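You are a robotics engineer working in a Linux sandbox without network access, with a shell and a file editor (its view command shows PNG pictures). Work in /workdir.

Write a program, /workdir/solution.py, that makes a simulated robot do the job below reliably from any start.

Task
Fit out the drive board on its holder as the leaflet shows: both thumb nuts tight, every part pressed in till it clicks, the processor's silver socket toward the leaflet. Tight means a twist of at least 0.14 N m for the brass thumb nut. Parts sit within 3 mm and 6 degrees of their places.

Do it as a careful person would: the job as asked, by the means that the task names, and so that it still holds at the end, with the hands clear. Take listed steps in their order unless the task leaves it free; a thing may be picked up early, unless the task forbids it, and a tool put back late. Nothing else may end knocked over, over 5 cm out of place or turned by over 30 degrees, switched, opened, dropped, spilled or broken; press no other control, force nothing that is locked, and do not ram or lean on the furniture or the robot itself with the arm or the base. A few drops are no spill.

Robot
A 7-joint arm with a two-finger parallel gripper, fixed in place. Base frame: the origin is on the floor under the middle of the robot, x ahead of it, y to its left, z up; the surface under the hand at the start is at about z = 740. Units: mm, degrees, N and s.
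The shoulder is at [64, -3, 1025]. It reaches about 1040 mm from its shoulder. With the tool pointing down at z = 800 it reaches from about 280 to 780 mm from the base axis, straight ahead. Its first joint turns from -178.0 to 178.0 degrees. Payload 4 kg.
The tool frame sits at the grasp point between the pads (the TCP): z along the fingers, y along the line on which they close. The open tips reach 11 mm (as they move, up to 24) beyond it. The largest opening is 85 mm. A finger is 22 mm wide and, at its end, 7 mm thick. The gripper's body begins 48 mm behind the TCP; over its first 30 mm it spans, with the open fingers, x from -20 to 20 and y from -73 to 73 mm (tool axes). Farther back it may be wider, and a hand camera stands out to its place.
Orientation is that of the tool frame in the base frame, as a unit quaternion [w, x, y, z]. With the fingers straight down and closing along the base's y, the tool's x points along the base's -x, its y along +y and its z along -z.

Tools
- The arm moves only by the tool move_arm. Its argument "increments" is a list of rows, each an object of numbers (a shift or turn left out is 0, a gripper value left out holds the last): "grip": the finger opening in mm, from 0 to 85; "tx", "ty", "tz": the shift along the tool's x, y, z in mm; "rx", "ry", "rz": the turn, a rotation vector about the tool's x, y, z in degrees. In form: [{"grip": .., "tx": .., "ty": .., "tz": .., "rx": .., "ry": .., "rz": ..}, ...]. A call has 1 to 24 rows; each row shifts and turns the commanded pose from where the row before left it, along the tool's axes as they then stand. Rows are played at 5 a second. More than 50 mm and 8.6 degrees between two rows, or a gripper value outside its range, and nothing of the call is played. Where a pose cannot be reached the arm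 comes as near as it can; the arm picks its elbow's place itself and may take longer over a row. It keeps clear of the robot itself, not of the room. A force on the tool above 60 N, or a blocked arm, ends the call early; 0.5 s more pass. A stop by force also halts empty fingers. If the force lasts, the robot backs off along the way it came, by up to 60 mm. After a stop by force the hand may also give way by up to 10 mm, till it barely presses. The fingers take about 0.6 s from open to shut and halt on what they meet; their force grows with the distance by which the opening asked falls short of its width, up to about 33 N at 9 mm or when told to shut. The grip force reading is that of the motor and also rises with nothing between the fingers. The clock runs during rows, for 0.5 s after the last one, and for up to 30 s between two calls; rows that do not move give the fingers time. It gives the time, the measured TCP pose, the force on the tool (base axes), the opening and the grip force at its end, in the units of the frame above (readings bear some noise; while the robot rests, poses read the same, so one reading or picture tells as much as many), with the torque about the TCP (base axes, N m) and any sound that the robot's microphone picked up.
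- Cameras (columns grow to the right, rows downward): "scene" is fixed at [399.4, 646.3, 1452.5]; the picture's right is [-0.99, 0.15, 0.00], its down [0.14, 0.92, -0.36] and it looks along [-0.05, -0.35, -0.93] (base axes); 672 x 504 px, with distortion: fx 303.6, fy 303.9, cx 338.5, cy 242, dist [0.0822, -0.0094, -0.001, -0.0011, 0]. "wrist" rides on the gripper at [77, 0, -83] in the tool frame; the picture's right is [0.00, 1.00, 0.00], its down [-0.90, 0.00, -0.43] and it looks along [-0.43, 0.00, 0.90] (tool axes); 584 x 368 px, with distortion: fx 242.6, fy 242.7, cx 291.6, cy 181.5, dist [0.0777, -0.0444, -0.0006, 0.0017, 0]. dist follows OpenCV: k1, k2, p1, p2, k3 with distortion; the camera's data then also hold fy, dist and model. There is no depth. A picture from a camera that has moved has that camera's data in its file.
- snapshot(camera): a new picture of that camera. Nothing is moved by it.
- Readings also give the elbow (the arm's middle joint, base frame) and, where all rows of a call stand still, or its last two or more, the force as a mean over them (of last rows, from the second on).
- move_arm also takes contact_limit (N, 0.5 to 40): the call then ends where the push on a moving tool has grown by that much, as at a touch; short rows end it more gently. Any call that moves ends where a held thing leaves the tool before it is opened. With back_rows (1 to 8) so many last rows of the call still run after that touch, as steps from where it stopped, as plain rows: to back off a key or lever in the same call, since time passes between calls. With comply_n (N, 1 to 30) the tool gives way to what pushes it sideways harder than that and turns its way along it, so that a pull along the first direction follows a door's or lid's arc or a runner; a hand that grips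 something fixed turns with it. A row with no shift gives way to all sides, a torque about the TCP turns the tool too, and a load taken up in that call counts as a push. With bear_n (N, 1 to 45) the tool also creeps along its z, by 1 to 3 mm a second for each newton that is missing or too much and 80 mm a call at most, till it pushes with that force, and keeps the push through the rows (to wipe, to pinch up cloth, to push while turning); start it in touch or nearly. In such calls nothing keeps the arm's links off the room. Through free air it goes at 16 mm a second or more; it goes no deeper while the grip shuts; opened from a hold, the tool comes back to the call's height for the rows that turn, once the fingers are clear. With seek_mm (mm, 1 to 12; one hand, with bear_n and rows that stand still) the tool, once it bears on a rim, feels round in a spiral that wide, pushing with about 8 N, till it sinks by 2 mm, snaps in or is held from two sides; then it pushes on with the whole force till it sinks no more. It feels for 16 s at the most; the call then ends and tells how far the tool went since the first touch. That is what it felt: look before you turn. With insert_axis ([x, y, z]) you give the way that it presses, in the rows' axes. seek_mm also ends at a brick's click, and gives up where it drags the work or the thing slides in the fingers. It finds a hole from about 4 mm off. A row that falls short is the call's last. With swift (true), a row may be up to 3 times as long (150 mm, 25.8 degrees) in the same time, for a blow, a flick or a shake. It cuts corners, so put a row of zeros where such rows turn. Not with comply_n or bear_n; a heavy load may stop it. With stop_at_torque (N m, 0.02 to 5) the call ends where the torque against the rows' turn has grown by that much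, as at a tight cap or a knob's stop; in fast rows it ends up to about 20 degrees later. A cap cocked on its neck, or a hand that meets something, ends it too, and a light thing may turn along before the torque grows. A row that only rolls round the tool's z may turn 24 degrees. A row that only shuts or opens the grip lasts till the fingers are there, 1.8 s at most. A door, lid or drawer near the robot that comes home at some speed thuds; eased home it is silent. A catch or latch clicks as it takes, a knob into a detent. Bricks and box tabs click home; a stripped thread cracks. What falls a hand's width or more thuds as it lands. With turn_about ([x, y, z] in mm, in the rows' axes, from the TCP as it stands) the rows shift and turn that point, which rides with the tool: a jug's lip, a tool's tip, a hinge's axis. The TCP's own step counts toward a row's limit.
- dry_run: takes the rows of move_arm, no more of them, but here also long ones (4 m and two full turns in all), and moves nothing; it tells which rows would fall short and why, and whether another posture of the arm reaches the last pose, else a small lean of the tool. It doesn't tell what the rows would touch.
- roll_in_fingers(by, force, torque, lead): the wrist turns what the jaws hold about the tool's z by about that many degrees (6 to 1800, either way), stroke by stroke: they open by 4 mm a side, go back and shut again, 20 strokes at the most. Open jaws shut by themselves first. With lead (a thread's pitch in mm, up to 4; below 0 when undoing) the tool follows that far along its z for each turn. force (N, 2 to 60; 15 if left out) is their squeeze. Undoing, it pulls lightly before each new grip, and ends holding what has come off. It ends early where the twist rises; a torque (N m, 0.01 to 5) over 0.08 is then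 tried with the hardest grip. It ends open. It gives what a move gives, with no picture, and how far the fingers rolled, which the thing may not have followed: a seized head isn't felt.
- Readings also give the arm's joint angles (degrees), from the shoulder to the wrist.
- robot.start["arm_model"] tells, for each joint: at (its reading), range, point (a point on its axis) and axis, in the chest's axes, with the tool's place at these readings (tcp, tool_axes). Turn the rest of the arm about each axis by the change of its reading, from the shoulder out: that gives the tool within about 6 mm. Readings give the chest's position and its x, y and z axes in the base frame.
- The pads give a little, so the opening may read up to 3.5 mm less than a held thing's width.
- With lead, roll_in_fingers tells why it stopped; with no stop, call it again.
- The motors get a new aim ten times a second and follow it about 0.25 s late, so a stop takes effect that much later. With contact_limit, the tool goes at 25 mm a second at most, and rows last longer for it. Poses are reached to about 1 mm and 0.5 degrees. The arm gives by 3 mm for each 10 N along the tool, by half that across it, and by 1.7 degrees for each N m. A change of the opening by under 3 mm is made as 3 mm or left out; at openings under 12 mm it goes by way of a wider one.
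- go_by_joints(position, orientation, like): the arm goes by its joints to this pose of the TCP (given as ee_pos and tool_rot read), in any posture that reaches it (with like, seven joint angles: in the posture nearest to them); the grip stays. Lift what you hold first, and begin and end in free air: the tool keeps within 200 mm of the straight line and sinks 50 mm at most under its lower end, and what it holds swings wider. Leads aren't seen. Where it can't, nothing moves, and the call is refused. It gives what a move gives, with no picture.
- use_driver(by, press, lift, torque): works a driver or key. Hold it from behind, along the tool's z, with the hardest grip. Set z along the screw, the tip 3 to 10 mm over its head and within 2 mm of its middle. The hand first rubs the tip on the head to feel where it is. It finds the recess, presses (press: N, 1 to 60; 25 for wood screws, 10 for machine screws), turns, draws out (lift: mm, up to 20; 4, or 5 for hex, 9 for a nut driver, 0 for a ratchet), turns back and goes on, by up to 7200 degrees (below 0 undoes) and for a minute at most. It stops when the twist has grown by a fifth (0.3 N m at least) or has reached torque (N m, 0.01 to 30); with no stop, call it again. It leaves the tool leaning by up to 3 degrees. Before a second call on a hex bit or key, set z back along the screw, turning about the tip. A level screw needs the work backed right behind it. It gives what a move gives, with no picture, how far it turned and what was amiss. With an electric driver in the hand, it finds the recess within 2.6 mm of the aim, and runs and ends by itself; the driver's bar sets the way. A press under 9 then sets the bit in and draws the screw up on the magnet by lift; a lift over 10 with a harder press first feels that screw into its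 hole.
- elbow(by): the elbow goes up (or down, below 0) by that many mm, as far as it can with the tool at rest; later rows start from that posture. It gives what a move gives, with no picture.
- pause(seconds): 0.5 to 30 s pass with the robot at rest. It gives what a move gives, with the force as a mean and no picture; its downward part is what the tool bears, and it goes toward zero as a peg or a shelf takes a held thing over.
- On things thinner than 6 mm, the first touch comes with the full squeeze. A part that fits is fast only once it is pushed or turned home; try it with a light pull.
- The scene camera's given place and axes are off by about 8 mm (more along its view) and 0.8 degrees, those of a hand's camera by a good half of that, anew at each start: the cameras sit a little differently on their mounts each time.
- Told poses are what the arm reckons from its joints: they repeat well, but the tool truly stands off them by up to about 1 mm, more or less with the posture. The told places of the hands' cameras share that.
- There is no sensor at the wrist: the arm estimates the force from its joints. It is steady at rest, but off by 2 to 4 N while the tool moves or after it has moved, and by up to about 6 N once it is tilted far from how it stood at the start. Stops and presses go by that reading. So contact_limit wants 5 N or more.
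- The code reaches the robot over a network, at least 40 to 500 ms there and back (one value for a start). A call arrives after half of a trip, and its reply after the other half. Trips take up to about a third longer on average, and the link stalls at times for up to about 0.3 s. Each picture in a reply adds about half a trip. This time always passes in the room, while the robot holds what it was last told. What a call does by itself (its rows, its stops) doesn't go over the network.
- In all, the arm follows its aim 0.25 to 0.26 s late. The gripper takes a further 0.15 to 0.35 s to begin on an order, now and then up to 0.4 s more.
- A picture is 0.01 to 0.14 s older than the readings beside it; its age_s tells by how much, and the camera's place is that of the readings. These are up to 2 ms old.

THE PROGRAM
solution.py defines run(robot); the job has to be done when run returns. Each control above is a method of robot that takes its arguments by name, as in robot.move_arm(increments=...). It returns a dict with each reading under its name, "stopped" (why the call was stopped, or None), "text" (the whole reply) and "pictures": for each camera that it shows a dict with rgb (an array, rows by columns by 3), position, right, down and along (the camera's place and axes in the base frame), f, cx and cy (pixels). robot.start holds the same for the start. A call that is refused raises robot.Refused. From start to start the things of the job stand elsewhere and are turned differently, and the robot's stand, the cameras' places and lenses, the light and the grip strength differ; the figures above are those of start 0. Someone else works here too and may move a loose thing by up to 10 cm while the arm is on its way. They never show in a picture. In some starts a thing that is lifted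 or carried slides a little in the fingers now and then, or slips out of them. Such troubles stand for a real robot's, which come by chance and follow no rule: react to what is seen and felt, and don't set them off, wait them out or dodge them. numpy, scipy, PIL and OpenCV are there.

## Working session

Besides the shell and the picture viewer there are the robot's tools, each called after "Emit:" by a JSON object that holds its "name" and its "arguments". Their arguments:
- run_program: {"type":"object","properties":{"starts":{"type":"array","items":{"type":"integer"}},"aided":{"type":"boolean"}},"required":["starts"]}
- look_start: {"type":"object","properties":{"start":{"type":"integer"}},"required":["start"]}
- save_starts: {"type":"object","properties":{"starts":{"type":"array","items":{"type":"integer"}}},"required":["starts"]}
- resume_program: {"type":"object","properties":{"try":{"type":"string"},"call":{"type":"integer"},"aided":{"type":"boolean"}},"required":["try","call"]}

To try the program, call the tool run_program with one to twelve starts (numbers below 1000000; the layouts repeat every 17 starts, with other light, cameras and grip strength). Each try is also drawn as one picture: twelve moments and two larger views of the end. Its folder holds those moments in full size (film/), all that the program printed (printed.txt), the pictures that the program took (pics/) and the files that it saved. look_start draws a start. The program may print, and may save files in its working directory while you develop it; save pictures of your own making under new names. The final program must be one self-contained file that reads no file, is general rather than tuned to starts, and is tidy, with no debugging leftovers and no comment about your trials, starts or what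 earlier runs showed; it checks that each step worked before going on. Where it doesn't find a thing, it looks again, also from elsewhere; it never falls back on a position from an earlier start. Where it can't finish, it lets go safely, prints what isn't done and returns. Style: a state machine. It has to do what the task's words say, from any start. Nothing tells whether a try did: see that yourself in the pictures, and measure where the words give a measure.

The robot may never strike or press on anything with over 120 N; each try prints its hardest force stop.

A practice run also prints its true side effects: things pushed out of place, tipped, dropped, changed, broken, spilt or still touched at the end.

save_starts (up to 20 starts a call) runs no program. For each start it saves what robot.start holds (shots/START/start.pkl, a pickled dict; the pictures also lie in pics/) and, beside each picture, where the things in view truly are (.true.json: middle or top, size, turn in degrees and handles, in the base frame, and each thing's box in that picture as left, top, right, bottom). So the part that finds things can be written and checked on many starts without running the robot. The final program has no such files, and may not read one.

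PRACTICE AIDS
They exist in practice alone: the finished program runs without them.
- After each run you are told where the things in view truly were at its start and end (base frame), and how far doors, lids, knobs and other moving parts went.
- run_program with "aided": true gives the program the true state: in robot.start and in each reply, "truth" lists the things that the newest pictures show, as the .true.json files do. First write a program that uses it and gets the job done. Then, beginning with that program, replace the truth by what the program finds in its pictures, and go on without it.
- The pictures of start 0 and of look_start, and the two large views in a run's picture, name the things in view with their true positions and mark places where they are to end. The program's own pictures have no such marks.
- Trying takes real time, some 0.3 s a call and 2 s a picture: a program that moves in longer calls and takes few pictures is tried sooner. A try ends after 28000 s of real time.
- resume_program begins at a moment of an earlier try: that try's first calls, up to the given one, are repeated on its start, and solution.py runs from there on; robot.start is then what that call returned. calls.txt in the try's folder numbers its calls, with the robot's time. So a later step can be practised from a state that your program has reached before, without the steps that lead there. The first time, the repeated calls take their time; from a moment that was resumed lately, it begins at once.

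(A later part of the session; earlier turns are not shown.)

```bash
cd /workdir/dev; ls; wc -l src/*; cat build.sh; cat src/80_job.py
```

```text
a.png
b.png
boardposes.pkl
build.sh
cal0.pkl
cal_0.pkl
cal_1.pkl
cal_10.pkl
cal_11.pkl
cal_12.pkl
cal_13.pkl
cal_14.pkl
cal_15.pkl
cal_16.pkl
cal_2.pkl
cal_3.pkl
cal_4.pkl
cal_5.pkl
cal_6.pkl
cal_7.pkl
cal_8.pkl
cal_9.pkl
crops.py
e1.py
e2.py
e3.py
explib.py
g1.py
geo.py
h1.py
lib.py
m0.png
m1.png
m2.png
mont.py
o1.txt
o2.txt
q1.py
q10.py
q11.py
q2.py
q3.py
q4.py
q5.py
q6.py
q7.py
q8.pkl
q8.py
q9.py
r0.pkl
r1.pkl
r9.pkl
src
src_old
src_old2
sum3.py
targets.pkl
v1.py
v10.py
v2.py
v3.py
v4.py
v5.py
v6.py
v7.py
v8.py
v9.py
w1.py
w2.py
w3.py
w4.py
w5.py
w6.py
x0.py
x1.py
x2.py
x3.py
   99 src/10_geometry.py
  163 src/20_render.py
  181 src/30_fit.py
  173 src/40_arm.py
   40 src/50_parts.py
   44 src/52_board.py
   85 src/53_kinds.py
   76 src/55_view.py
  159 src/60_ground.py
   91 src/65_locate.py
   92 src/66_recognise.py
  203 src/70_room.py
  453 src/80_job.py
 1859 total
#!/bin/bash
cd /workdir/dev; cat src/*.py "$@" > ../solution.py; python3 -m py_compile ../solution.py
# ---------------------------------------------------------------------------
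# The job, as a state machine: each state is a method that returns the next state
# ---------------------------------------------------------------------------

# Places on the table to look at, as distance and bearings from the shoulder.
SURVEYS = (((560, (56, 22, -12)), (780, (-10, 15, 40, 62)), (340, (50, -5))),
           ((450, (-25, 5, 35, 70)), (670, (72, 48, 26, 3, -22)), (860, (-5, 18, 40))))
# Heading, height and lean of the hand for the views of the holder.
ROUND_THE_HOLDER = ((-135, 170, 0), (-45, 170, 0), (45, 170, 0), (135, 170, 0), (135, 70, 0), (45, 70, 0), (-45, 70, 0),
                    (-135, 70, 0), (-90, 90, 25), (-90, 90, -35), (90, 90, -35), (90, 90, 25))
CLOSE_UP, WIDE_VIEW, SURVEY_VIEW = 155, 240, 340
GREATEST_FLAW = 0.75
NUT_TORQUE, NUT_PITCH, ROLL_START = 0.2, 0.8, 55
PICKS_PER_STEP, MISHAPS_PER_STEP = 12, 10


def ring(radius, count):
    return [radius * toward(360 * index / count) for index in range(count)]


class GiveUp(Exception):
    """The present step can't be done."""


class Job:
    def __init__(self, robot):
        self.robot, self.arm = robot, Arm(robot)
        self.optics = Optics(robot.start["pictures"]["wrist"])
        self.ground, self.surveyed, self.surveys = Ground(), [], 0
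        self.holder = self.board = None
        self.todo, self.done = list(STEPS), []
        self.known = []
        self.part = self.last_seen = self.close_up = self.move = self.hold = None
        self.picks = self.mishaps = 0
        self.room = self.map_room()

    def run(self):
        state = self.begin
        while state:
            try:
                state = state()
            except (Interrupted, self.robot.Refused) as trouble:
                print(f"Interrupted: {trouble}")
                self.mishaps += 1
                state = self.recover if self.mishaps < MISHAPS_PER_STEP else self.finish
            except GiveUp as reason:
                print(f"Giving up: {reason}")
                state = self.finish

    # What is where

    @property
    def step(self):
        return self.todo[0]

    @property
    def seat(self):
        if self.step.kind is BOARDS:
            return raised(self.holder, POST_TOP + BOARD_THICKNESS)
        return self.board @ self.step.seat

    def furniture(self):
        return [(shape, pose) for shape, pose in ((HOLDER, self.holder), (BOARD, self.board)) if pose is not None]

    def bodies(self):
        return self.furniture() + [(step.kind.shape, self.board @ step.seat) for step in self.done[1:]]

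    def bodies_near(self, spot):
        return [(shape, pose) for shape, pose in self.furniture() if apart(pose[:3, 3], spot) < 190]

    def map_room(self, slack=0):
        return Room(self.arm.kinematics, self.ground, self.ground.heights(self.bodies(), self.holder, slack))

    # Getting about and looking

    def travel(self, pose, opening=None):
        points = hand_points(round(self.arm.opening), round(max(opening or 0, self.arm.opening)))
        if self.hold is not None:
            points = np.vstack([points, carry(self.hold, self.step.kind.shape.corners), self.held_bulk()])
        self.arm.follow(self.room.route(self.arm.aim, pose, points) + [pose], opening=opening)
        error = difference(self.arm.pose, pose)
        if norm(error[:3]) > 8 or norm(error[3:]) > 4:
            raise Interrupted("the arm fell short of a pose")

    def held_bulk(self):
        shape = self.step.kind.shape
        return carry(self.hold, lattice(*zip(shape.low, shape.high), 25))

    def look(self):
        view = View(self.robot.snapshot(camera="wrist")["pictures"]["wrist"], self.optics)
        self.arm.seen_at(view.hand)
        return view

    def look_at(self, spot, distance, opening=None, **how):
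        self.travel(self.room.lookout(spot, distance, round(opening or self.arm.opening), self.optics.mount, **how), opening)
        return self.look()

    def note(self, view):
        self.ground.add(view, self.bodies())
        self.room = self.map_room()
        return view

    def look_over_table(self):
        for distance, bearings in SURVEYS[self.surveys % len(SURVEYS)]:
            for angle in bearings:
                spot = np.array([*(self.arm.kinematics.shoulder + distance * toward(angle))[:2], TABLE])
                self.surveyed.append(self.look_at(spot, SURVEY_VIEW))
                self.ground.add(self.surveyed[-1], self.bodies())
        self.surveys += 1
        self.room = self.map_room()

    # States: getting to know the table

    def begin(self):
        above = self.arm.pose[:3, 3]
        self.arm.by_joints(downward((*above[:2], TABLE + 270), bearing(above - self.arm.kinematics.shoulder)))
        return self.survey

    def survey(self):
        if self.surveys >= 3:
            raise GiveUp("the holder is not to be seen")
        self.look_over_table()
        return self.measure_holder if self.ground.holders() else self.survey

    def measure_holder(self):
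        holder = self.ground.holders()[0]
        if holder[0, 1] < 0:
            holder = holder @ turn(Z, 180)
        self.holder, views = holder, []
        self.ground.wipe(HOLDER, holder, 8)
        self.room = self.map_room()
        for heading, height, lean in ROUND_THE_HOLDER:
            pose = downward(holder[:3, 3] + height * Z, bearing(holder[:3, 3] - self.arm.kinematics.shoulder) + heading, lean)
            if self.room.clears(pose, 85):
                self.travel(pose)
                views.append(self.look())
        self.holder, error = calibrate(views + [view for view in self.surveyed if view.shows(holder[:3, 3], -20)], holder)
        if len(views) < 6 or error > 0.6:
            self.holder, self.optics.mount = None, TOLD_MOUNT
            return self.survey
        self.ground = Ground()
        for view in self.surveyed + views[:4]:
            self.ground.add(view, self.bodies())
        self.ground.wipe(HOLDER, self.holder, 4)
        self.room = self.map_room()
        return self.find

    # States: finding the step's part

    def find(self):
        if self.step.kind is BOARDS:
            return self.find_board
        for spot in self.leads():
            self.part = self.examine(spot)
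            if self.part is not None:
                self.last_seen = carry(self.part, self.step.kind.shape.middle)
                return self.plan
        raise GiveUp(f"the {self.step.name} is not to be seen")

    def find_board(self):
        if self.board is not None:
            last, self.board = self.board, None
            self.note(self.look_at(last[:3, 3], SURVEY_VIEW))
        for _ in range(3):
            for guess in self.ground.boards():
                view = self.look_at(guess[:3, 3], WIDE_VIEW)
                pose, _ = locate_board(view, raised(guess, BOARD_THICKNESS), (8, 8, 1, 1, 1, 4), searches=(12, 5))
                pose, share = locate_board(view, right_way_round(view, pose), (2, 2, 1, 0.3, 0.3, 1))
                if share > 0.55:
                    self.part = self.board = pose
                    self.ground.wipe(BOARD, pose, 6)
                    self.note(view)
                    return self.plan
            self.look_over_table()
        raise GiveUp("the board is not to be seen")

    def leads(self):
        """Places where the part may lie, the likeliest first. When they run out, the table is looked over again."""
        kind = self.step.kind
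        if self.last_seen is not None:
            yield self.last_seen
            for swing in (0, 90):
                self.note(self.look_at(self.last_seen, WIDE_VIEW + 40, swing=swing))
        yield from [spot for spot, other in self.known if other is kind]
        centre, reach = (self.holder[:3, 3], 340) if self.last_seen is None else (self.last_seen, 130)
        for attempt in range(3):
            tried = [spot for spot, other in self.known if other is not kind and attempt == 0]
            for _ in range(8 + 8 * (kind.colour in ("black", "white"))):
                spots = [spot for spot in self.ground.candidates(kind.colour, self.holder, centre, reach)
                         if all(apart(spot, other) > 16 for other in tried)]
                if not spots:
                    break
                tried.append(spots[0])
                yield spots[0]
            self.look_over_table()
            reach = 340

    def examine(self, spot):
        """Looks closely at a spot; returns the pose of the step's part if that is what lies there."""
        kind = self.step.kind
        self.known = [(place, other) for place, other in self.known if apart(place, spot) > 12]
        view = self.close_up = self.note(self.look_at(np.array([*spot[:2], TABLE]), CLOSE_UP))
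        spot = self.ground.middle(spot, kind.colour, norm(kind.shape.high - kind.shape.low) / 2)
        if spot is None:
            return None
        rivals = {step.kind for step in self.todo} - {kind}
        match = recognise(view, self.bodies_near(spot), spot, kind, [k for k in rivals if self.ground.hints(spot, k.colour)])
        if match is None or match.flaw > GREATEST_FLAW:
            return None
        if match.kind is not kind:
            self.known.append((spot, match.kind))
            return None
        return match.pose

    # States: taking it

    def plan(self):
        self.picks += 1
        if self.picks > PICKS_PER_STEP:
            raise GiveUp(f"the {self.step.name} won't go in")
        self.move = self.choose_move()
        if not self.move.to_seat:
            self.note(self.look_at(self.move.goal[:3, 3], WIDE_VIEW))
            self.move = self.choose_move()
        return self.pick

    def choose_move(self):
        kind = self.step.kind
        self.ground.wipe(kind.shape, self.part, 5)
        for slack in (0, 2, 5):
            self.room = self.map_room(slack)
            move = Planner(self.room, kind, self.seat, self.holder).next_move(self.part)
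            if move:
                return move
        raise GiveUp(f"there is no way to take the {self.step.name}")

    def pick(self):
        kind, grasp, part = self.step.kind, self.move.grasp, self.move.part
        view = self.look_at(carry(part, kind.shape.middle), WIDE_VIEW - 50 if kind is BOARDS else CLOSE_UP,
                            spread_for(grasp.width), like=part @ grasp.tool)
        part = self.still_there(view, part)
        if part is None:
            return self.find
        tool = part @ grasp.tool
        self.travel(raised(tool, 24))
        if np.ptp(carry(part, kind.shape.corners)[:, 2]) < 8:
            lift = self.feel_table(tool, grasp.width)
            tool, part = raised(tool, lift), raised(part, lift)
        else:
            self.arm.settle(tool, 0.3 if self.move.to_seat else 0.6, contact_limit=12)
            if self.arm.pose[2, 3] > tool[2, 3] + 2:
                raise Interrupted("the fingers stand on something")
        self.arm.grip(grasp.width - 4)
        self.arm.grip(0)
        if not -(2 if self.move.to_seat else 0.6 * grasp.width) < self.arm.opening - grasp.width < 2.5:
            raise Interrupted(f"the fingers did not close on the {self.step.name}")
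        self.hold = nudge(difference(self.arm.pose, tool) * (1, 0, 1, 0, 1, 0)) @ inverse(grasp.tool)
        self.move = self.move._replace(part=part)
        if kind is BOARDS:
            self.board = None
            self.room = self.map_room()
        return self.align if self.move.to_seat else self.set_down

    def still_there(self, view, part):
        """The part's pose as the last look before the grasp shows it; None if it has been moved."""
        kind = self.step.kind
        if kind is BOARDS:
            pose, share = locate_board(view, part, (2, 2, 1, 0.3, 0.3, 1))
            return pose if share > 0.5 else None
        spot = carry(part, kind.shape.middle)
        bodies = self.bodies_near(spot)
        pose = polish([view], bodies, kind, part)
        matches = judge([view], bodies, np.array([*spot[:2], TABLE]), [(kind, pose)])
        if not matches or matches[0].flaw > 1 or norm(difference(part, pose)[:3]) > 3.5:
            return None
        return pose if -view.camera[2, 2] > 0.8 else polish([view, self.close_up], bodies, kind, part)

    def feel_table(self, tool, width):
        """Lowers the open fingers round a flat part till they touch the table, and lifts them just off it.

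        Returns how much higher than expected the table is."""
        lowest = carry(tool, hand_points(width, width))[:, 2].min() - TABLE
        self.arm.settle(raised(tool, 3), 0.5, contact_limit=12)
        self.arm.rise(-6, step=2)
        touch = self.arm.pose[2, 3] + (tip_reach(width) - tip_reach(spread_for(width))) * -tool[2, 2]
        lift = touch + lowest - tool[2, 3]
        if abs(lift) > 2.5:
            raise Interrupted("the fingers stand on something")
        self.arm.rise(touch + lowest - self.arm.aim[2, 3])
        return lift

    # States: leaving it on the table

    def set_down(self):
        self.leave(self.move.goal)
        return self.find

    def leave(self, goal):
        tool = goal @ inverse(self.hold)
        self.travel(raised(tool, 24))
        self.arm.settle(raised(tool, 3), 1, 1, contact_limit=15)
        self.arm.rise(-4, step=2)
        self.last_seen = carry(goal, self.step.kind.shape.middle)
        if self.step.kind is BOARDS:
            self.board = goal
        self.let_go()

    def let_go(self, spare=SPREAD):
        self.hold = None
        self.arm.grip(min(self.arm.opening + spare, 85))
        self.room = self.map_room()

    # States: fitting it

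    def align(self):
        """Looks at the seat, and at the part in the fingers, from the posture in which it will go in."""
        kind = self.step.kind
        tool = self.move.goal @ inverse(self.hold)
        if kind is BOARDS:
            self.travel(raised(tool, 35))
            view = self.look()
            pose, share = locate_board(view, view.hand @ self.hold, (4, 4, 4, 3, 3, 1), searches=(14, 6, 2.5))
            if share > 0.4:
                self.hold = inverse(view.hand) @ pose
            return self.insert
        goal = inverse(self.board) @ self.move.goal
        view = self.look_at(self.seat[:3, 3], CLOSE_UP, like=tool)
        board, share = locate_board(view, self.board, (1.5, 1.5, 0.5, 0.1, 0.1, 0.2), self.standing())
        if share > 0.4:
            self.board = board
        self.move = self.move._replace(goal=self.board @ goal)
        return self.insert

    def standing(self):
        """The solids of the fitted parts, by their sockets."""
        return {tuple(step.seat[:2, 3].astype(int)): shifted(step.kind.shape.solids, *step.seat[:3, 3]) for step in self.done[1:]}

    def insert(self):
        """Tries the part on its seat with a light push, there and at places close by, till it sinks in."""
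        kind = self.step.kind
        tool = self.move.goal @ inverse(self.hold)
        self.travel(raised(tool, kind.entry + 10))
        for offset in [np.zeros(3)] + ring(0.9, 6) + ring(1.8, 10):
            self.arm.settle(shift(offset) @ raised(tool, kind.entry + 2), 0.25, 0.15 if kind is BOARDS else 0.4)
            self.arm.rise(-7, step=3.5)
            if self.arm.pose[2, 3] - tool[2, 3] < kind.entry - 2.3:
                return {BOARDS: self.lay_board, NUTS: self.tighten}.get(kind, self.press)
            self.arm.rise(7)
        raise Interrupted(f"the {self.step.name} does not find its seat")

    def height(self):
        """How far the held part is over its seat."""
        return (self.arm.pose @ self.hold)[2, 3] - self.move.goal[2, 3]

    def push(self, force, deepest):
        """Pushes down till it clicks, the force is reached, or the aim is down at that level; returns whether it clicked."""
        clicks = self.arm.clicks
        while self.arm.clicks == clicks and self.arm.force[2] < force - 1.5 and self.arm.aim[2, 3] > deepest + 0.1:
            self.arm.rise(-min(5, (force - self.arm.force[2]) / 1.6, self.arm.aim[2, 3] - deepest), step=2.5)
        return self.arm.clicks > clicks

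    def ease(self):
        """Takes the push off."""
        self.arm.rise(max(0, self.arm.pose[2, 3] - self.arm.aim[2, 3] - 0.5))

    def lay_board(self):
        self.arm.rise(-self.step.kind.entry + 5 - 3, step=3)
        if self.height() > 3:
            raise Interrupted("the board sticks on the studs")
        self.ease()
        self.board = self.seat
        self.let_go()
        view = self.look_at(self.board[:3, 3], WIDE_VIEW - 40)
        board, share = locate_board(view, self.board, (2, 2, 2, 2, 2, 1))
        error = difference(self.seat, board)
        if share < 0.5 or norm(error[:3]) > 2.5 or norm(error[3:]) > 2:
            self.board = board
            raise Interrupted("the board is not down on its posts")
        self.board = self.seat @ nudge(error * (1, 1, 0, 0, 0, 1))
        return self.next_step

    def tighten(self):
        """Leaves the nut on its stud, runs it down till the twist rises, and tries that twist again."""
        tool = self.move.goal @ inverse(self.hold)
        self.arm.rise(tool[2, 3] + 1 - self.arm.aim[2, 3], step=2.5)
        height, turned = self.height(), 0
        self.ease()
        self.let_go()
        self.last_seen = tool[:3, 3]
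        tool = placed(tool, (*self.seat[:2, 3], tool[2, 3]))
        tool = tool @ turn(Z, self.arm.kinematics.joints(tool)[6] - ROLL_START)
        for _ in range(8):
            start = raised(tool, max(0, height - 1 - NUT_PITCH * turned / 360))
            self.arm.spin_to(start)
            self.arm.settle(start, 0.4)
            rolled, tight = self.arm.roll(720, NUT_TORQUE, NUT_PITCH)
            turned += rolled
            if tight and rolled < 20 and turned > 360:
                return self.next_step
        raise GiveUp(f"the {self.step.name} does not get tight")

    def press(self):
        """Presses the part home: in the grip, and with the shut fingertips if that gives no click."""
        kind, goal = self.step.kind, self.move.goal
        tool = goal @ inverse(self.hold)
        clicked = self.push(20, tool[2, 3] - 14)
        self.ease()
        self.let_go(6)
        if not clicked:
            tips = downward(carry(goal, (0, 0, kind.shape.high[2] + tip_reach(0))), bearing(goal[:3, 1]) + 180)
            self.travel(raised(tips, 25))
            self.arm.grip(0)
            self.arm.settle(raised(tips, 5), 0.5)
            clicked = self.push(33, tips[2, 3] - 24)
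            self.ease()
            if not clicked:
                raise GiveUp(f"the {self.step.name} does not click")
        return self.next_step

    def next_step(self):
        self.done.append(self.todo.pop(0))
        print(f"Fitted: {self.done[-1].name}")
        self.part = self.last_seen = None
        self.picks = self.mishaps = 0
        self.room = self.map_room()
        return self.find if self.todo else self.finish

    # States: when something has gone wrong, and the end

    def recover(self):
        """Puts what is still held back where it came from, and starts the step anew."""
        if self.hold is not None and self.arm.opening > 2:
            self.leave(self.move.part)
        else:
            if self.hold is not None:
                self.last_seen = self.arm.pose[:3, 3]
            self.let_go()
        self.arm.rise(30)
        return self.survey if self.holder is None else self.find

    def finish(self):
        try:
            if self.hold is not None:
                self.leave(self.move.part)
            self.arm.move(self.arm.kinematics.drawn_in(raised(self.arm.aim, 60)))
            self.travel(downward(self.arm.kinematics.shoulder + 420 * toward(45) - 60 * Z, 45), 85)
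        except (Interrupted, self.robot.Refused) as trouble:
            print(f"Interrupted: {trouble}")
        print("Not done: " + ", ".join(step.name for step in self.todo) if self.todo else "All steps are done.")


def run(robot):
    Job(robot).run()
```

```bash
cd /workdir/dev; cat src/40_arm.py src/53_kinds.py h1.py
```

```text
# ---------------------------------------------------------------------------
# The arm
# ---------------------------------------------------------------------------

class Kinematics:
    """The arm with its elbow up and its third joint at zero."""

    def __init__(self, start):
        model = start["arm_model"]
        points = np.array(model["point"], float)
        self.shoulder = np.array([*points[0, :2], points[1, 2]]) + start["chest position"]
        self.upper, self.fore = norm(points[3] - points[1]), norm(points[5] - points[3])
        self.hand = norm(model["tcp"] - points[5])
        self.reach = self.upper + self.fore - 6

    def wrist(self, pose):
        return pose[:3, 3] - self.hand * pose[:3, 2] - self.shoulder

    def joints(self, pose):
        """Swing, lean, third joint, elbow, twist, bend and roll for a tool pose."""
        wrist = self.wrist(pose)
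        span = min(norm(wrist), self.reach)
        elbow = np.arccos(max(-1, (span ** 2 - self.upper ** 2 - self.fore ** 2) / (2 * self.upper * self.fore)))
        lean = np.arctan2(np.hypot(*wrist[:2]), wrist[2]) - np.arctan2(self.fore * np.sin(elbow),
                                                                       self.upper + self.fore * np.cos(elbow))
        swing, lean, elbow = bearing(wrist), np.degrees(lean), np.degrees(elbow)
        rest = (turn(Z, swing) @ turn(Y, lean + elbow)).T @ pose @ turn(Z, 180)
        twist, bend = -bearing(rest[:2, 2]), angle_between(rest[:3, 2], Z)
        return np.array([swing, lean, 0.0, elbow, twist, bend, -bearing([-rest[2, 0], rest[2, 1]])])

    def leeway(self, pose):
        """How far a pose stays from the nearest limit of comfortable reach, in degrees or mm; below 0 beyond it."""
        span = norm(self.wrist(pose))
        twist, bend, roll = self.joints(pose)[4:]
        return min(span - 255, self.reach - span, bend - 12, 112 - bend, 135 - abs(twist), 160 - abs(roll))

    def drawn_in(self, pose, distance=0.0):
        """The pose moved toward the robot by a distance, and farther if it is out of reach."""
        wrist = self.wrist(pose)
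        excess = norm(wrist[:2]) - np.sqrt(self.reach ** 2 - wrist[2] ** 2)
        return shift(-max(distance, excess) * unit(wrist[:2]), 0) @ pose

    def pose(self, joints):
        swing, lean, _, elbow, twist, bend, roll = joints
        return (shift(self.shoulder) @ turn(Z, swing) @ turn(Y, lean) @ shift(0, 0, self.upper) @ turn(Y, elbow)
                @ shift(0, 0, self.fore) @ turn(Z, -twist) @ turn(Y, bend) @ turn(Z, 180 - roll) @ shift(0, 0, self.hand))

    def sweep(self, start, end):
        """Tool poses along the even change of the joints from one pose to another."""
        start, end = self.joints(start), self.joints(end)
        return [self.pose(joints) for joints in np.linspace(start, end, int(np.abs(end - start).max() / 6) + 2)]


def downward(position, heading, lean=0.0):
    """Fingers down with the camera toward heading; a positive lean tips the fingertips away from the camera's side."""
    return shift(position) @ turn(Z, heading) @ turn(X, 180) @ turn(Y, -lean)


def lean_of(tool):
    return np.degrees(np.arctan2(-tool[2, 0], -tool[2, 2]))


def tip_reach(opening):
    """How far the fingertips reach beyond the TCP."""
    return np.sqrt(57.5 ** 2 - (opening / 2 - 5.5) ** 2) - 34


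PAD = 11.0
# A finger's sections: from and to how far behind the tip, thickness and half width.
FINGER = ((0, 8, 7, PAD), (8, 20, 12, PAD), (20, 37, 17, PAD), (37, 60, 32, 20))


@functools.cache
def hand_points(width, opening):
    """Points of the hand, in the tool's frame, with fingers that are about to close from an opening to a width."""
    tip = tip_reach(width)
    finger = np.vstack([lattice((-half, half), (opening / 2, opening / 2 + thick), (tip - far, tip - near), half / 2)
                        for near, far, thick, half in FINGER])
    wrist = [45 * toward(angle) - Z * back for angle in range(0, 360, 20) for back in range(70, 380, 18)]
    return np.vstack([finger, finger * (1, -1, 1), lattice((-20, 20), (-73, 73), (-78, -48), 14), wrist,
                      lattice((45, 88), (-26, 26), (-110, -78), 14)])


class Interrupted(Exception):
    """A move ended early, or a check on it failed."""


class Arm:
    """The robot's controls, with the commanded pose (aim), the last readings and a count of the clicks heard."""

    def __init__(self, robot):
        self.robot = robot
        self.kinematics = Kinematics(robot.start)
        self.offset, self.samples, self.clicks = np.zeros(3), 0, 0
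        self.take(robot.start)
        self.aim = self.pose

    def take(self, reply):
        w, *xyz = reply["tool_rot"]
        self.pose = shift(reply["ee_pos"] + self.offset)
        self.pose[:3, :3] = Rotation.from_quat([*xyz, w]).as_matrix()
        self.opening, self.force = reply["gripper_width"], np.array(reply["force"], float)
        self.clicks += any(sound in str(reply.get("heard")) for sound in ("snap", "click"))
        return reply

    def seen_at(self, pose):
        """Takes the camera's steadier word for the present pose, and keeps the readings in step with it."""
        self.samples = min(self.samples + 1, 8)
        change = (pose[:3, 3] - self.pose[:3, 3]) / self.samples
        self.offset, self.aim, self.pose = self.offset + change, shift(change) @ self.aim, pose

    def check(self, reply):
        if self.take(reply)["stopped"]:
            self.aim = self.pose
            raise Interrupted(reply["stopped"])

    def play(self, rows, **options):
        for first in range(0, len(rows), 24):
            self.check(self.robot.move_arm(increments=rows[first:first + 24], **options))

    def follow(self, poses, step=45.0, opening=None, **options):
        """Moves through the poses along straight lines. A pose that is given twice is a short halt."""
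        rows = []
        for pose in poses:
            gap = difference(self.aim, pose)
            count = int(max(norm(gap[:3]) / step, norm(gap[3:]) / 8.0)) + 1
            start = self.aim
            for share in np.arange(1, count + 1) / count:
                here = start @ nudge(gap * share)
                rows.append(dict(zip(("tx", "ty", "tz", "rx", "ry", "rz"), difference(self.aim, here).round(4).tolist())))
                self.aim = here
        if opening is not None:
            rows[0]["grip"] = float(opening)
        self.play(rows, **options)

    def move(self, pose, **options):
        self.follow([pose], **options)

    def rise(self, height, **options):
        self.move(raised(self.aim, height), **options)

    def grip(self, opening):
        self.play([{"grip": float(opening)}])

    def settle(self, pose, tolerance=0.3, twist=0.4, tries=4, **options):
        """Moves to a pose and works the joints' sticking out of the error."""
        self.move(pose, **options)
        for _ in range(tries):
            error = difference(self.pose, pose)
            if norm((pose[:3, 3] - self.pose[:3, 3]) * (1, 1, 0.4)) < tolerance and norm(error[3:]) < twist:
                break
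            self.move(self.aim @ nudge(0.7 * error))

    def by_joints(self, pose):
        *xyz, w = Rotation.from_matrix(pose[:3, :3]).as_quat().tolist()
        self.check(self.robot.go_by_joints(position=(pose[:3, 3] - self.offset).tolist(), orientation=[w, *xyz],
                                           like=self.kinematics.joints(pose).tolist()))
        self.aim = pose

    def spin_to(self, pose):
        """Turns about the tool's z to the heading of a pose, the way round that the last joint allows."""
        angle = self.kinematics.joints(self.aim)[6] - self.kinematics.joints(pose)[6]
        self.follow([self.aim @ turn(Z, angle * share) for share in (1 / 3, 2 / 3, 1)])

    def roll(self, degrees, torque, pitch):
        """Turns what stands between the fingers; returns how far, and whether that torque was reached."""
        reply = self.take(self.robot.roll_in_fingers(by=degrees, force=15, torque=torque, lead=pitch))
        self.aim = self.pose
        if self.opening < 10:
            raise Interrupted(reply["stopped"])
        return reply["fingers rolled"], "rose to the torque" in str(reply["stopped"])


# The tool's pose in a part's frame, the width between the pads, and how much it counts against a plan.
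Grasp = namedtuple("Grasp", "tool width cost")
ACROSS_X, ACROSS_Y = (90, 270), (0, 180)


def from_above(headings, width, tips, leans=(0, -7, 7, -14, 14), at=(0, 0), cost=0.0):
    """Grasps of an upright part with the fingertips reaching down to a height."""
    return [Grasp(downward((*at, tips + PAD * abs(toward(lean)[1])), heading, lean) @ shift(0, 0, -tip_reach(width)),
                  width, cost + abs(lean) / 2) for heading in headings for lean in leans]


def by_the_ends(lean):
    """A slanting pinch of the fuse as it lies flat, which leaves its blades free."""
    tips = np.array([9.3, 0, -2]) + PAD * np.array([-toward(lean)[0], 0, toward(lean)[1]])
    return Grasp(turn(Y, -90) @ downward(tips, 0, lean) @ shift(0, 0, -tip_reach(18.8)), 18.8, abs(lean - 42))


class Kind:
    """A sort of part.

    colour: the material that gives it away; turns: how often it repeats in a full turn (0 for a round part);
    rests: the turns that lay it on each side it can rest on; grasps: the ways to hold it for fitting;
    ready: its axis that points up when one of these can be taken; entry: how far over its seat it starts to go in."""

    def __init__(self, name, shape, colour, turns, rests, grasps, ready=Z, entry=None):
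        self.name, self.shape, self.colour, self.turns, self.grasps, self.ready = name, shape, colour, turns, grasps, ready
        self.entry = entry or -shape.low[2]
        self.twins = [turn(Z, angle) for angle in range(0, 360, 360 // (turns or 24))]
        self.rests = [self.resting(turn(rest)) for rest in rests]

    def resting(self, pose):
        """That orientation, resting on the plane z = 0 with the part's middle over the origin."""
        pose = placed(pose, np.zeros(3)) @ shift(-self.shape.middle)
        return raised(pose, -carry(pose, self.shape.corners)[:, 2].min())

    def slant(self, pose):
        """How far the part has to be tipped before it can be taken for fitting."""
        return min(angle_between((pose @ twin)[2, :3], self.ready) for twin in self.twins)


def driver(colour):
    return Kind(colour + " driver", driver_shape(colour), colour, 2, (103 * Y, 0 * Y, 105 * X, 180 * Y),
                from_above(ACROSS_X, 10, 6))


BOARDS = Kind("board", BOARD, "board", 1, (0 * Y,),
              from_above(ACROSS_X, 16, 10, range(-45, 46, 5), (7, 0)) + from_above(ACROSS_Y, 30, 10, range(-45, 46, 5), (7, 0), 2),
              entry=13)
NUTS = Kind("thumb nut", NUT, "brass", 0, (0 * Y, 50 * Y, 90 * Y, 180 * Y), from_above([0], 21, 4, [0]), entry=11.4)
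PROCESSORS = Kind("processor", PROCESSOR, "blue", 1, (0 * Y, 82 * Y, -82 * Y, 180 * Y),
                  from_above(ACROSS_X, 17.8, -2.6, (0, -7, 7)))
RED_DRIVER, PURPLE_DRIVER, WHITE_DRIVER = driver("red"), driver("purple"), driver("white")
BUZZERS = Kind("buzzer", BUZZER, "black", 0, (0 * Y, 90 * Y, 180 * Y), from_above([0], 17, 2))
RELAYS = Kind("relay", RELAY, "orange", 2, (90 * Y, 0 * Y, 90 * X, 180 * Y),
              from_above(ACROSS_X, 15.3, 3) + from_above(ACROSS_Y, 18.8, 3))
FUSES = Kind("fuse", FUSE, "yellow", 2, (90 * Y, 90 * X, 180 * Y), [by_the_ends(lean) for lean in (37, 42)], ready=X)
TERMINALS = Kind("terminal block", TERMINAL, "green", 1, (-90 * X, 0 * X, 90 * X, 90 * Y, -90 * Y, 180 * Y),
                 from_above(ACROSS_Y, 11.9, 3) + from_above(ACROSS_X, 20.7, 3, cost=4))
KNOBS = Kind("knob", KNOB, "black", 0, (0 * Y, 90 * Y, 180 * Y), from_above([0], 18.7, 4), entry=8.9)

Step = namedtuple("Step", "name kind seat")


def on_socket(name, kind, at):
    return Step(name, kind, shift(*at, SOCKETS[at][0][2][1]))


# The leaflet's steps, with each seat in the board's frame. The board's y points at the leaflet.
STEPS = (
    Step("board", BOARDS, np.eye(4)),
    Step("first thumb nut", NUTS, shift(-76, -51, 0)),
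    Step("second thumb nut", NUTS, shift(76, 51, 0)),
    on_socket("processor", PROCESSORS, (-66, 2)),
    on_socket("red driver", RED_DRIVER, (-44, 38)),
    on_socket("purple driver", PURPLE_DRIVER, (-4, 38)),
    on_socket("white driver", WHITE_DRIVER, (36, 38)),
    on_socket("buzzer", BUZZERS, (-30, 0)),
    on_socket("relay", RELAYS, (42, -1)),
    on_socket("fuse", FUSES, (72, -1)),
    on_socket("first terminal block", TERMINALS, (-32, -44)),
    on_socket("second terminal block", TERMINALS, (4, -44)),
    Step("knob", KNOBS, shift(42, -42, 7.4)),
)




# ---- development hooks ----
import pickle, sys, time
np.set_printoptions(suppress=True, precision=2, linewidth=170)
import builtins, traceback
_F = open('dbg.txt', 'w')
def print(*a, **k):
    builtins.print(*a, file=_F, flush=True)
    if str(a[0]).startswith(('Not done', 'All steps', 'Giving')): builtins.print(*a)
LOG = []; DEV = dict(t=0, truth=None, calls=0)
def _wrap(cls, name, after=None, before=None):
    old = getattr(cls, name)
    def new(self, *a, **k):
        if before: before(self, *a, **k)
        r = old(self, *a, **k)
        if after: after(self, r, *a, **k)
        return r
    new.__name__ = name
    setattr(cls, name, new)
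def _take(arm, r, reply):
    DEV['t'] = reply['t']; DEV['reply'] = reply
    if reply.get('heard'): print('   heard', reply['heard'], reply['t'])
_wrap(Arm, 'take', _take)
_KEY = {'board': 'drive board', 'thumb nut': 'nut', 'fuse': 'yellow fuse', 'red driver': 'red motor', 'purple driver': 'purple motor', 'white driver': 'white motor', 'terminal block': 'terminal', 'relay': 'orange relay'}
def _true(job, pose):
    k = job.step.kind; c = carry(pose, k.shape.middle)
    T = [t for t in DEV['truth'] or [] if _KEY.get(k.name, k.name) in t['name']]
    if not T: return ''
    t = min(T, key=lambda t: norm(t['centre'] - c))
    return f"err {c - t['centre']} yaw {t['yaw']} tilt {t['tilt']}"
def _look(job):
    r = job.robot.snapshot(camera='wrist'); p = r['pictures']['wrist']; DEV['truth'] = r.get('truth')
    view = View(p, job.optics); job.arm.seen_at(view.hand)
    f = sys._getframe(1); names = []
    while f and len(names) < 4: names.append(f.f_code.co_name); f = f.f_back
    name = [n for n in names if n not in ('look_at', 'new', 'note')][0]
    cv2.imwrite('v%03d.png' % len(LOG), p['rgb'][:, :, ::-1])
    LOG.append(dict(name=name, step=len(job.done), pic={k: v for k, v in p.items() if k != 'rgb'}, hold=job.hold, part=job.part, board=job.board, holder=job.holder, opening=job.arm.opening,
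                    truth=DEV['truth'], mount=job.optics.mount, t=DEV['t'], goal=job.move.goal if job.move else None, taken=job.move.part if job.move else None))
    pickle.dump(LOG, open('log.pkl', 'wb'))
    return view
Job.look = _look
def _state(name):
    _wrap(Job, name, before=lambda job: print(f"[{DEV['t']:.0f} v{len(LOG)}] {name} {job.step.name if job.todo else ''}", flush=True))
for _n in 'survey measure_holder recover finish'.split(): _state(_n)
_wrap(Job, 'measure_holder', lambda job, r: print('   holder', job.holder[:3, 3] if job.holder is not None else None, job.optics.mount[:3, 3] - TOLD_MOUNT[:3, 3]))
_rec = recognise
def recognise(view, bodies, spot, kind, rivals):
    t0 = time.process_time(); m = _rec(view, bodies, spot, kind, rivals)
    print(f"   v{len(LOG)-1} want {kind.name} at {spot[:2]}:", (m.kind.name, round(m.flaw, 2), 'up', m.pose[2, :3]) if m else None, len(rivals), '%.1fs' % (time.process_time() - t0))
    return m
def _plan(job, r):
    m = job.move; a, b = m.part @ m.grasp.tool, m.goal @ m.grasp.tool
    print(f"[{DEV['t']:.0f}] plan {job.step.name}: {'FIT' if m.to_seat else 'put'} c{m.cost:.0f} w{m.grasp.width} lean {lean_of(a):.0f}>{lean_of(b):.0f} from {m.part[:2,3]} to {m.goal[:2,3]}", flush=True)
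_wrap(Job, 'plan', _plan)
_jd = judge
def judge(*a):
    r = _jd(*a); DEV['flaw'] = r[0].flaw if r else None; return r
_lb = locate_board
def locate_board(*a, **k):
    r = _lb(*a, **k); DEV['share'] = r[1]; DEV['bd'] = difference(a[1], r[0]); return r
_wrap(Job, 'still_there', lambda job, r, view, part: print(f"   v{len(LOG)-1} refit", None if r is None else (difference(part, r), _true(job, r)), 'flaw', round(DEV.get('flaw') or 0, 2)))
_wrap(Job, 'feel_table', lambda job, r, *a: print('   table', round(r, 2)))
_wrap(Job, 'pick', lambda job, r: job.hold is not None and print('   gripped', job.arm.opening, difference(inverse(job.move.grasp.tool), job.hold)))
_wrap(Job, 'align', lambda job, r: print(f"   v{len(LOG)-1} align share {DEV['share']:.2f}", DEV['bd'], job.arm.opening, _true(job, job.arm.pose @ job.hold) if job.hold is not None else ''))
def _rise(arm, r, height, **k):
    job = DEV['job']; who = sys._getframe(2).f_code.co_name
    if who in ('insert', 'push', 'lay_board', 'tighten') and height < 0:
        ref = (arm.pose @ job.hold)[:3, 3] - job.move.goal[:3, 3] if job.hold is not None else arm.pose[:3, 3] - job.move.goal[:3, 3] - Z * (job.step.kind.shape.high[2] + tip_reach(0))
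        print(f"   {who} at {ref} F {arm.force} w {arm.opening}")
_wrap(Arm, 'rise', _rise)
_wrap(Arm, 'roll', lambda arm, r, *a: print('   roll', r, arm.pose[:3, 3] - DEV['job'].seat[:3, 3], DEV['reply']['stopped'], DEV['reply']['joint angles'][2::4], DEV['reply']['torque']))
_wrap(Job, 'run', before=lambda job: DEV.update(job=job), after=lambda job, r: print('end t', DEV['t'], 'cpu', round(time.process_time())))
_run = run
def run(robot):
    try: _run(robot)
    except Exception:
        print(traceback.format_exc()[-1500:]); builtins.print('CRASH')
```

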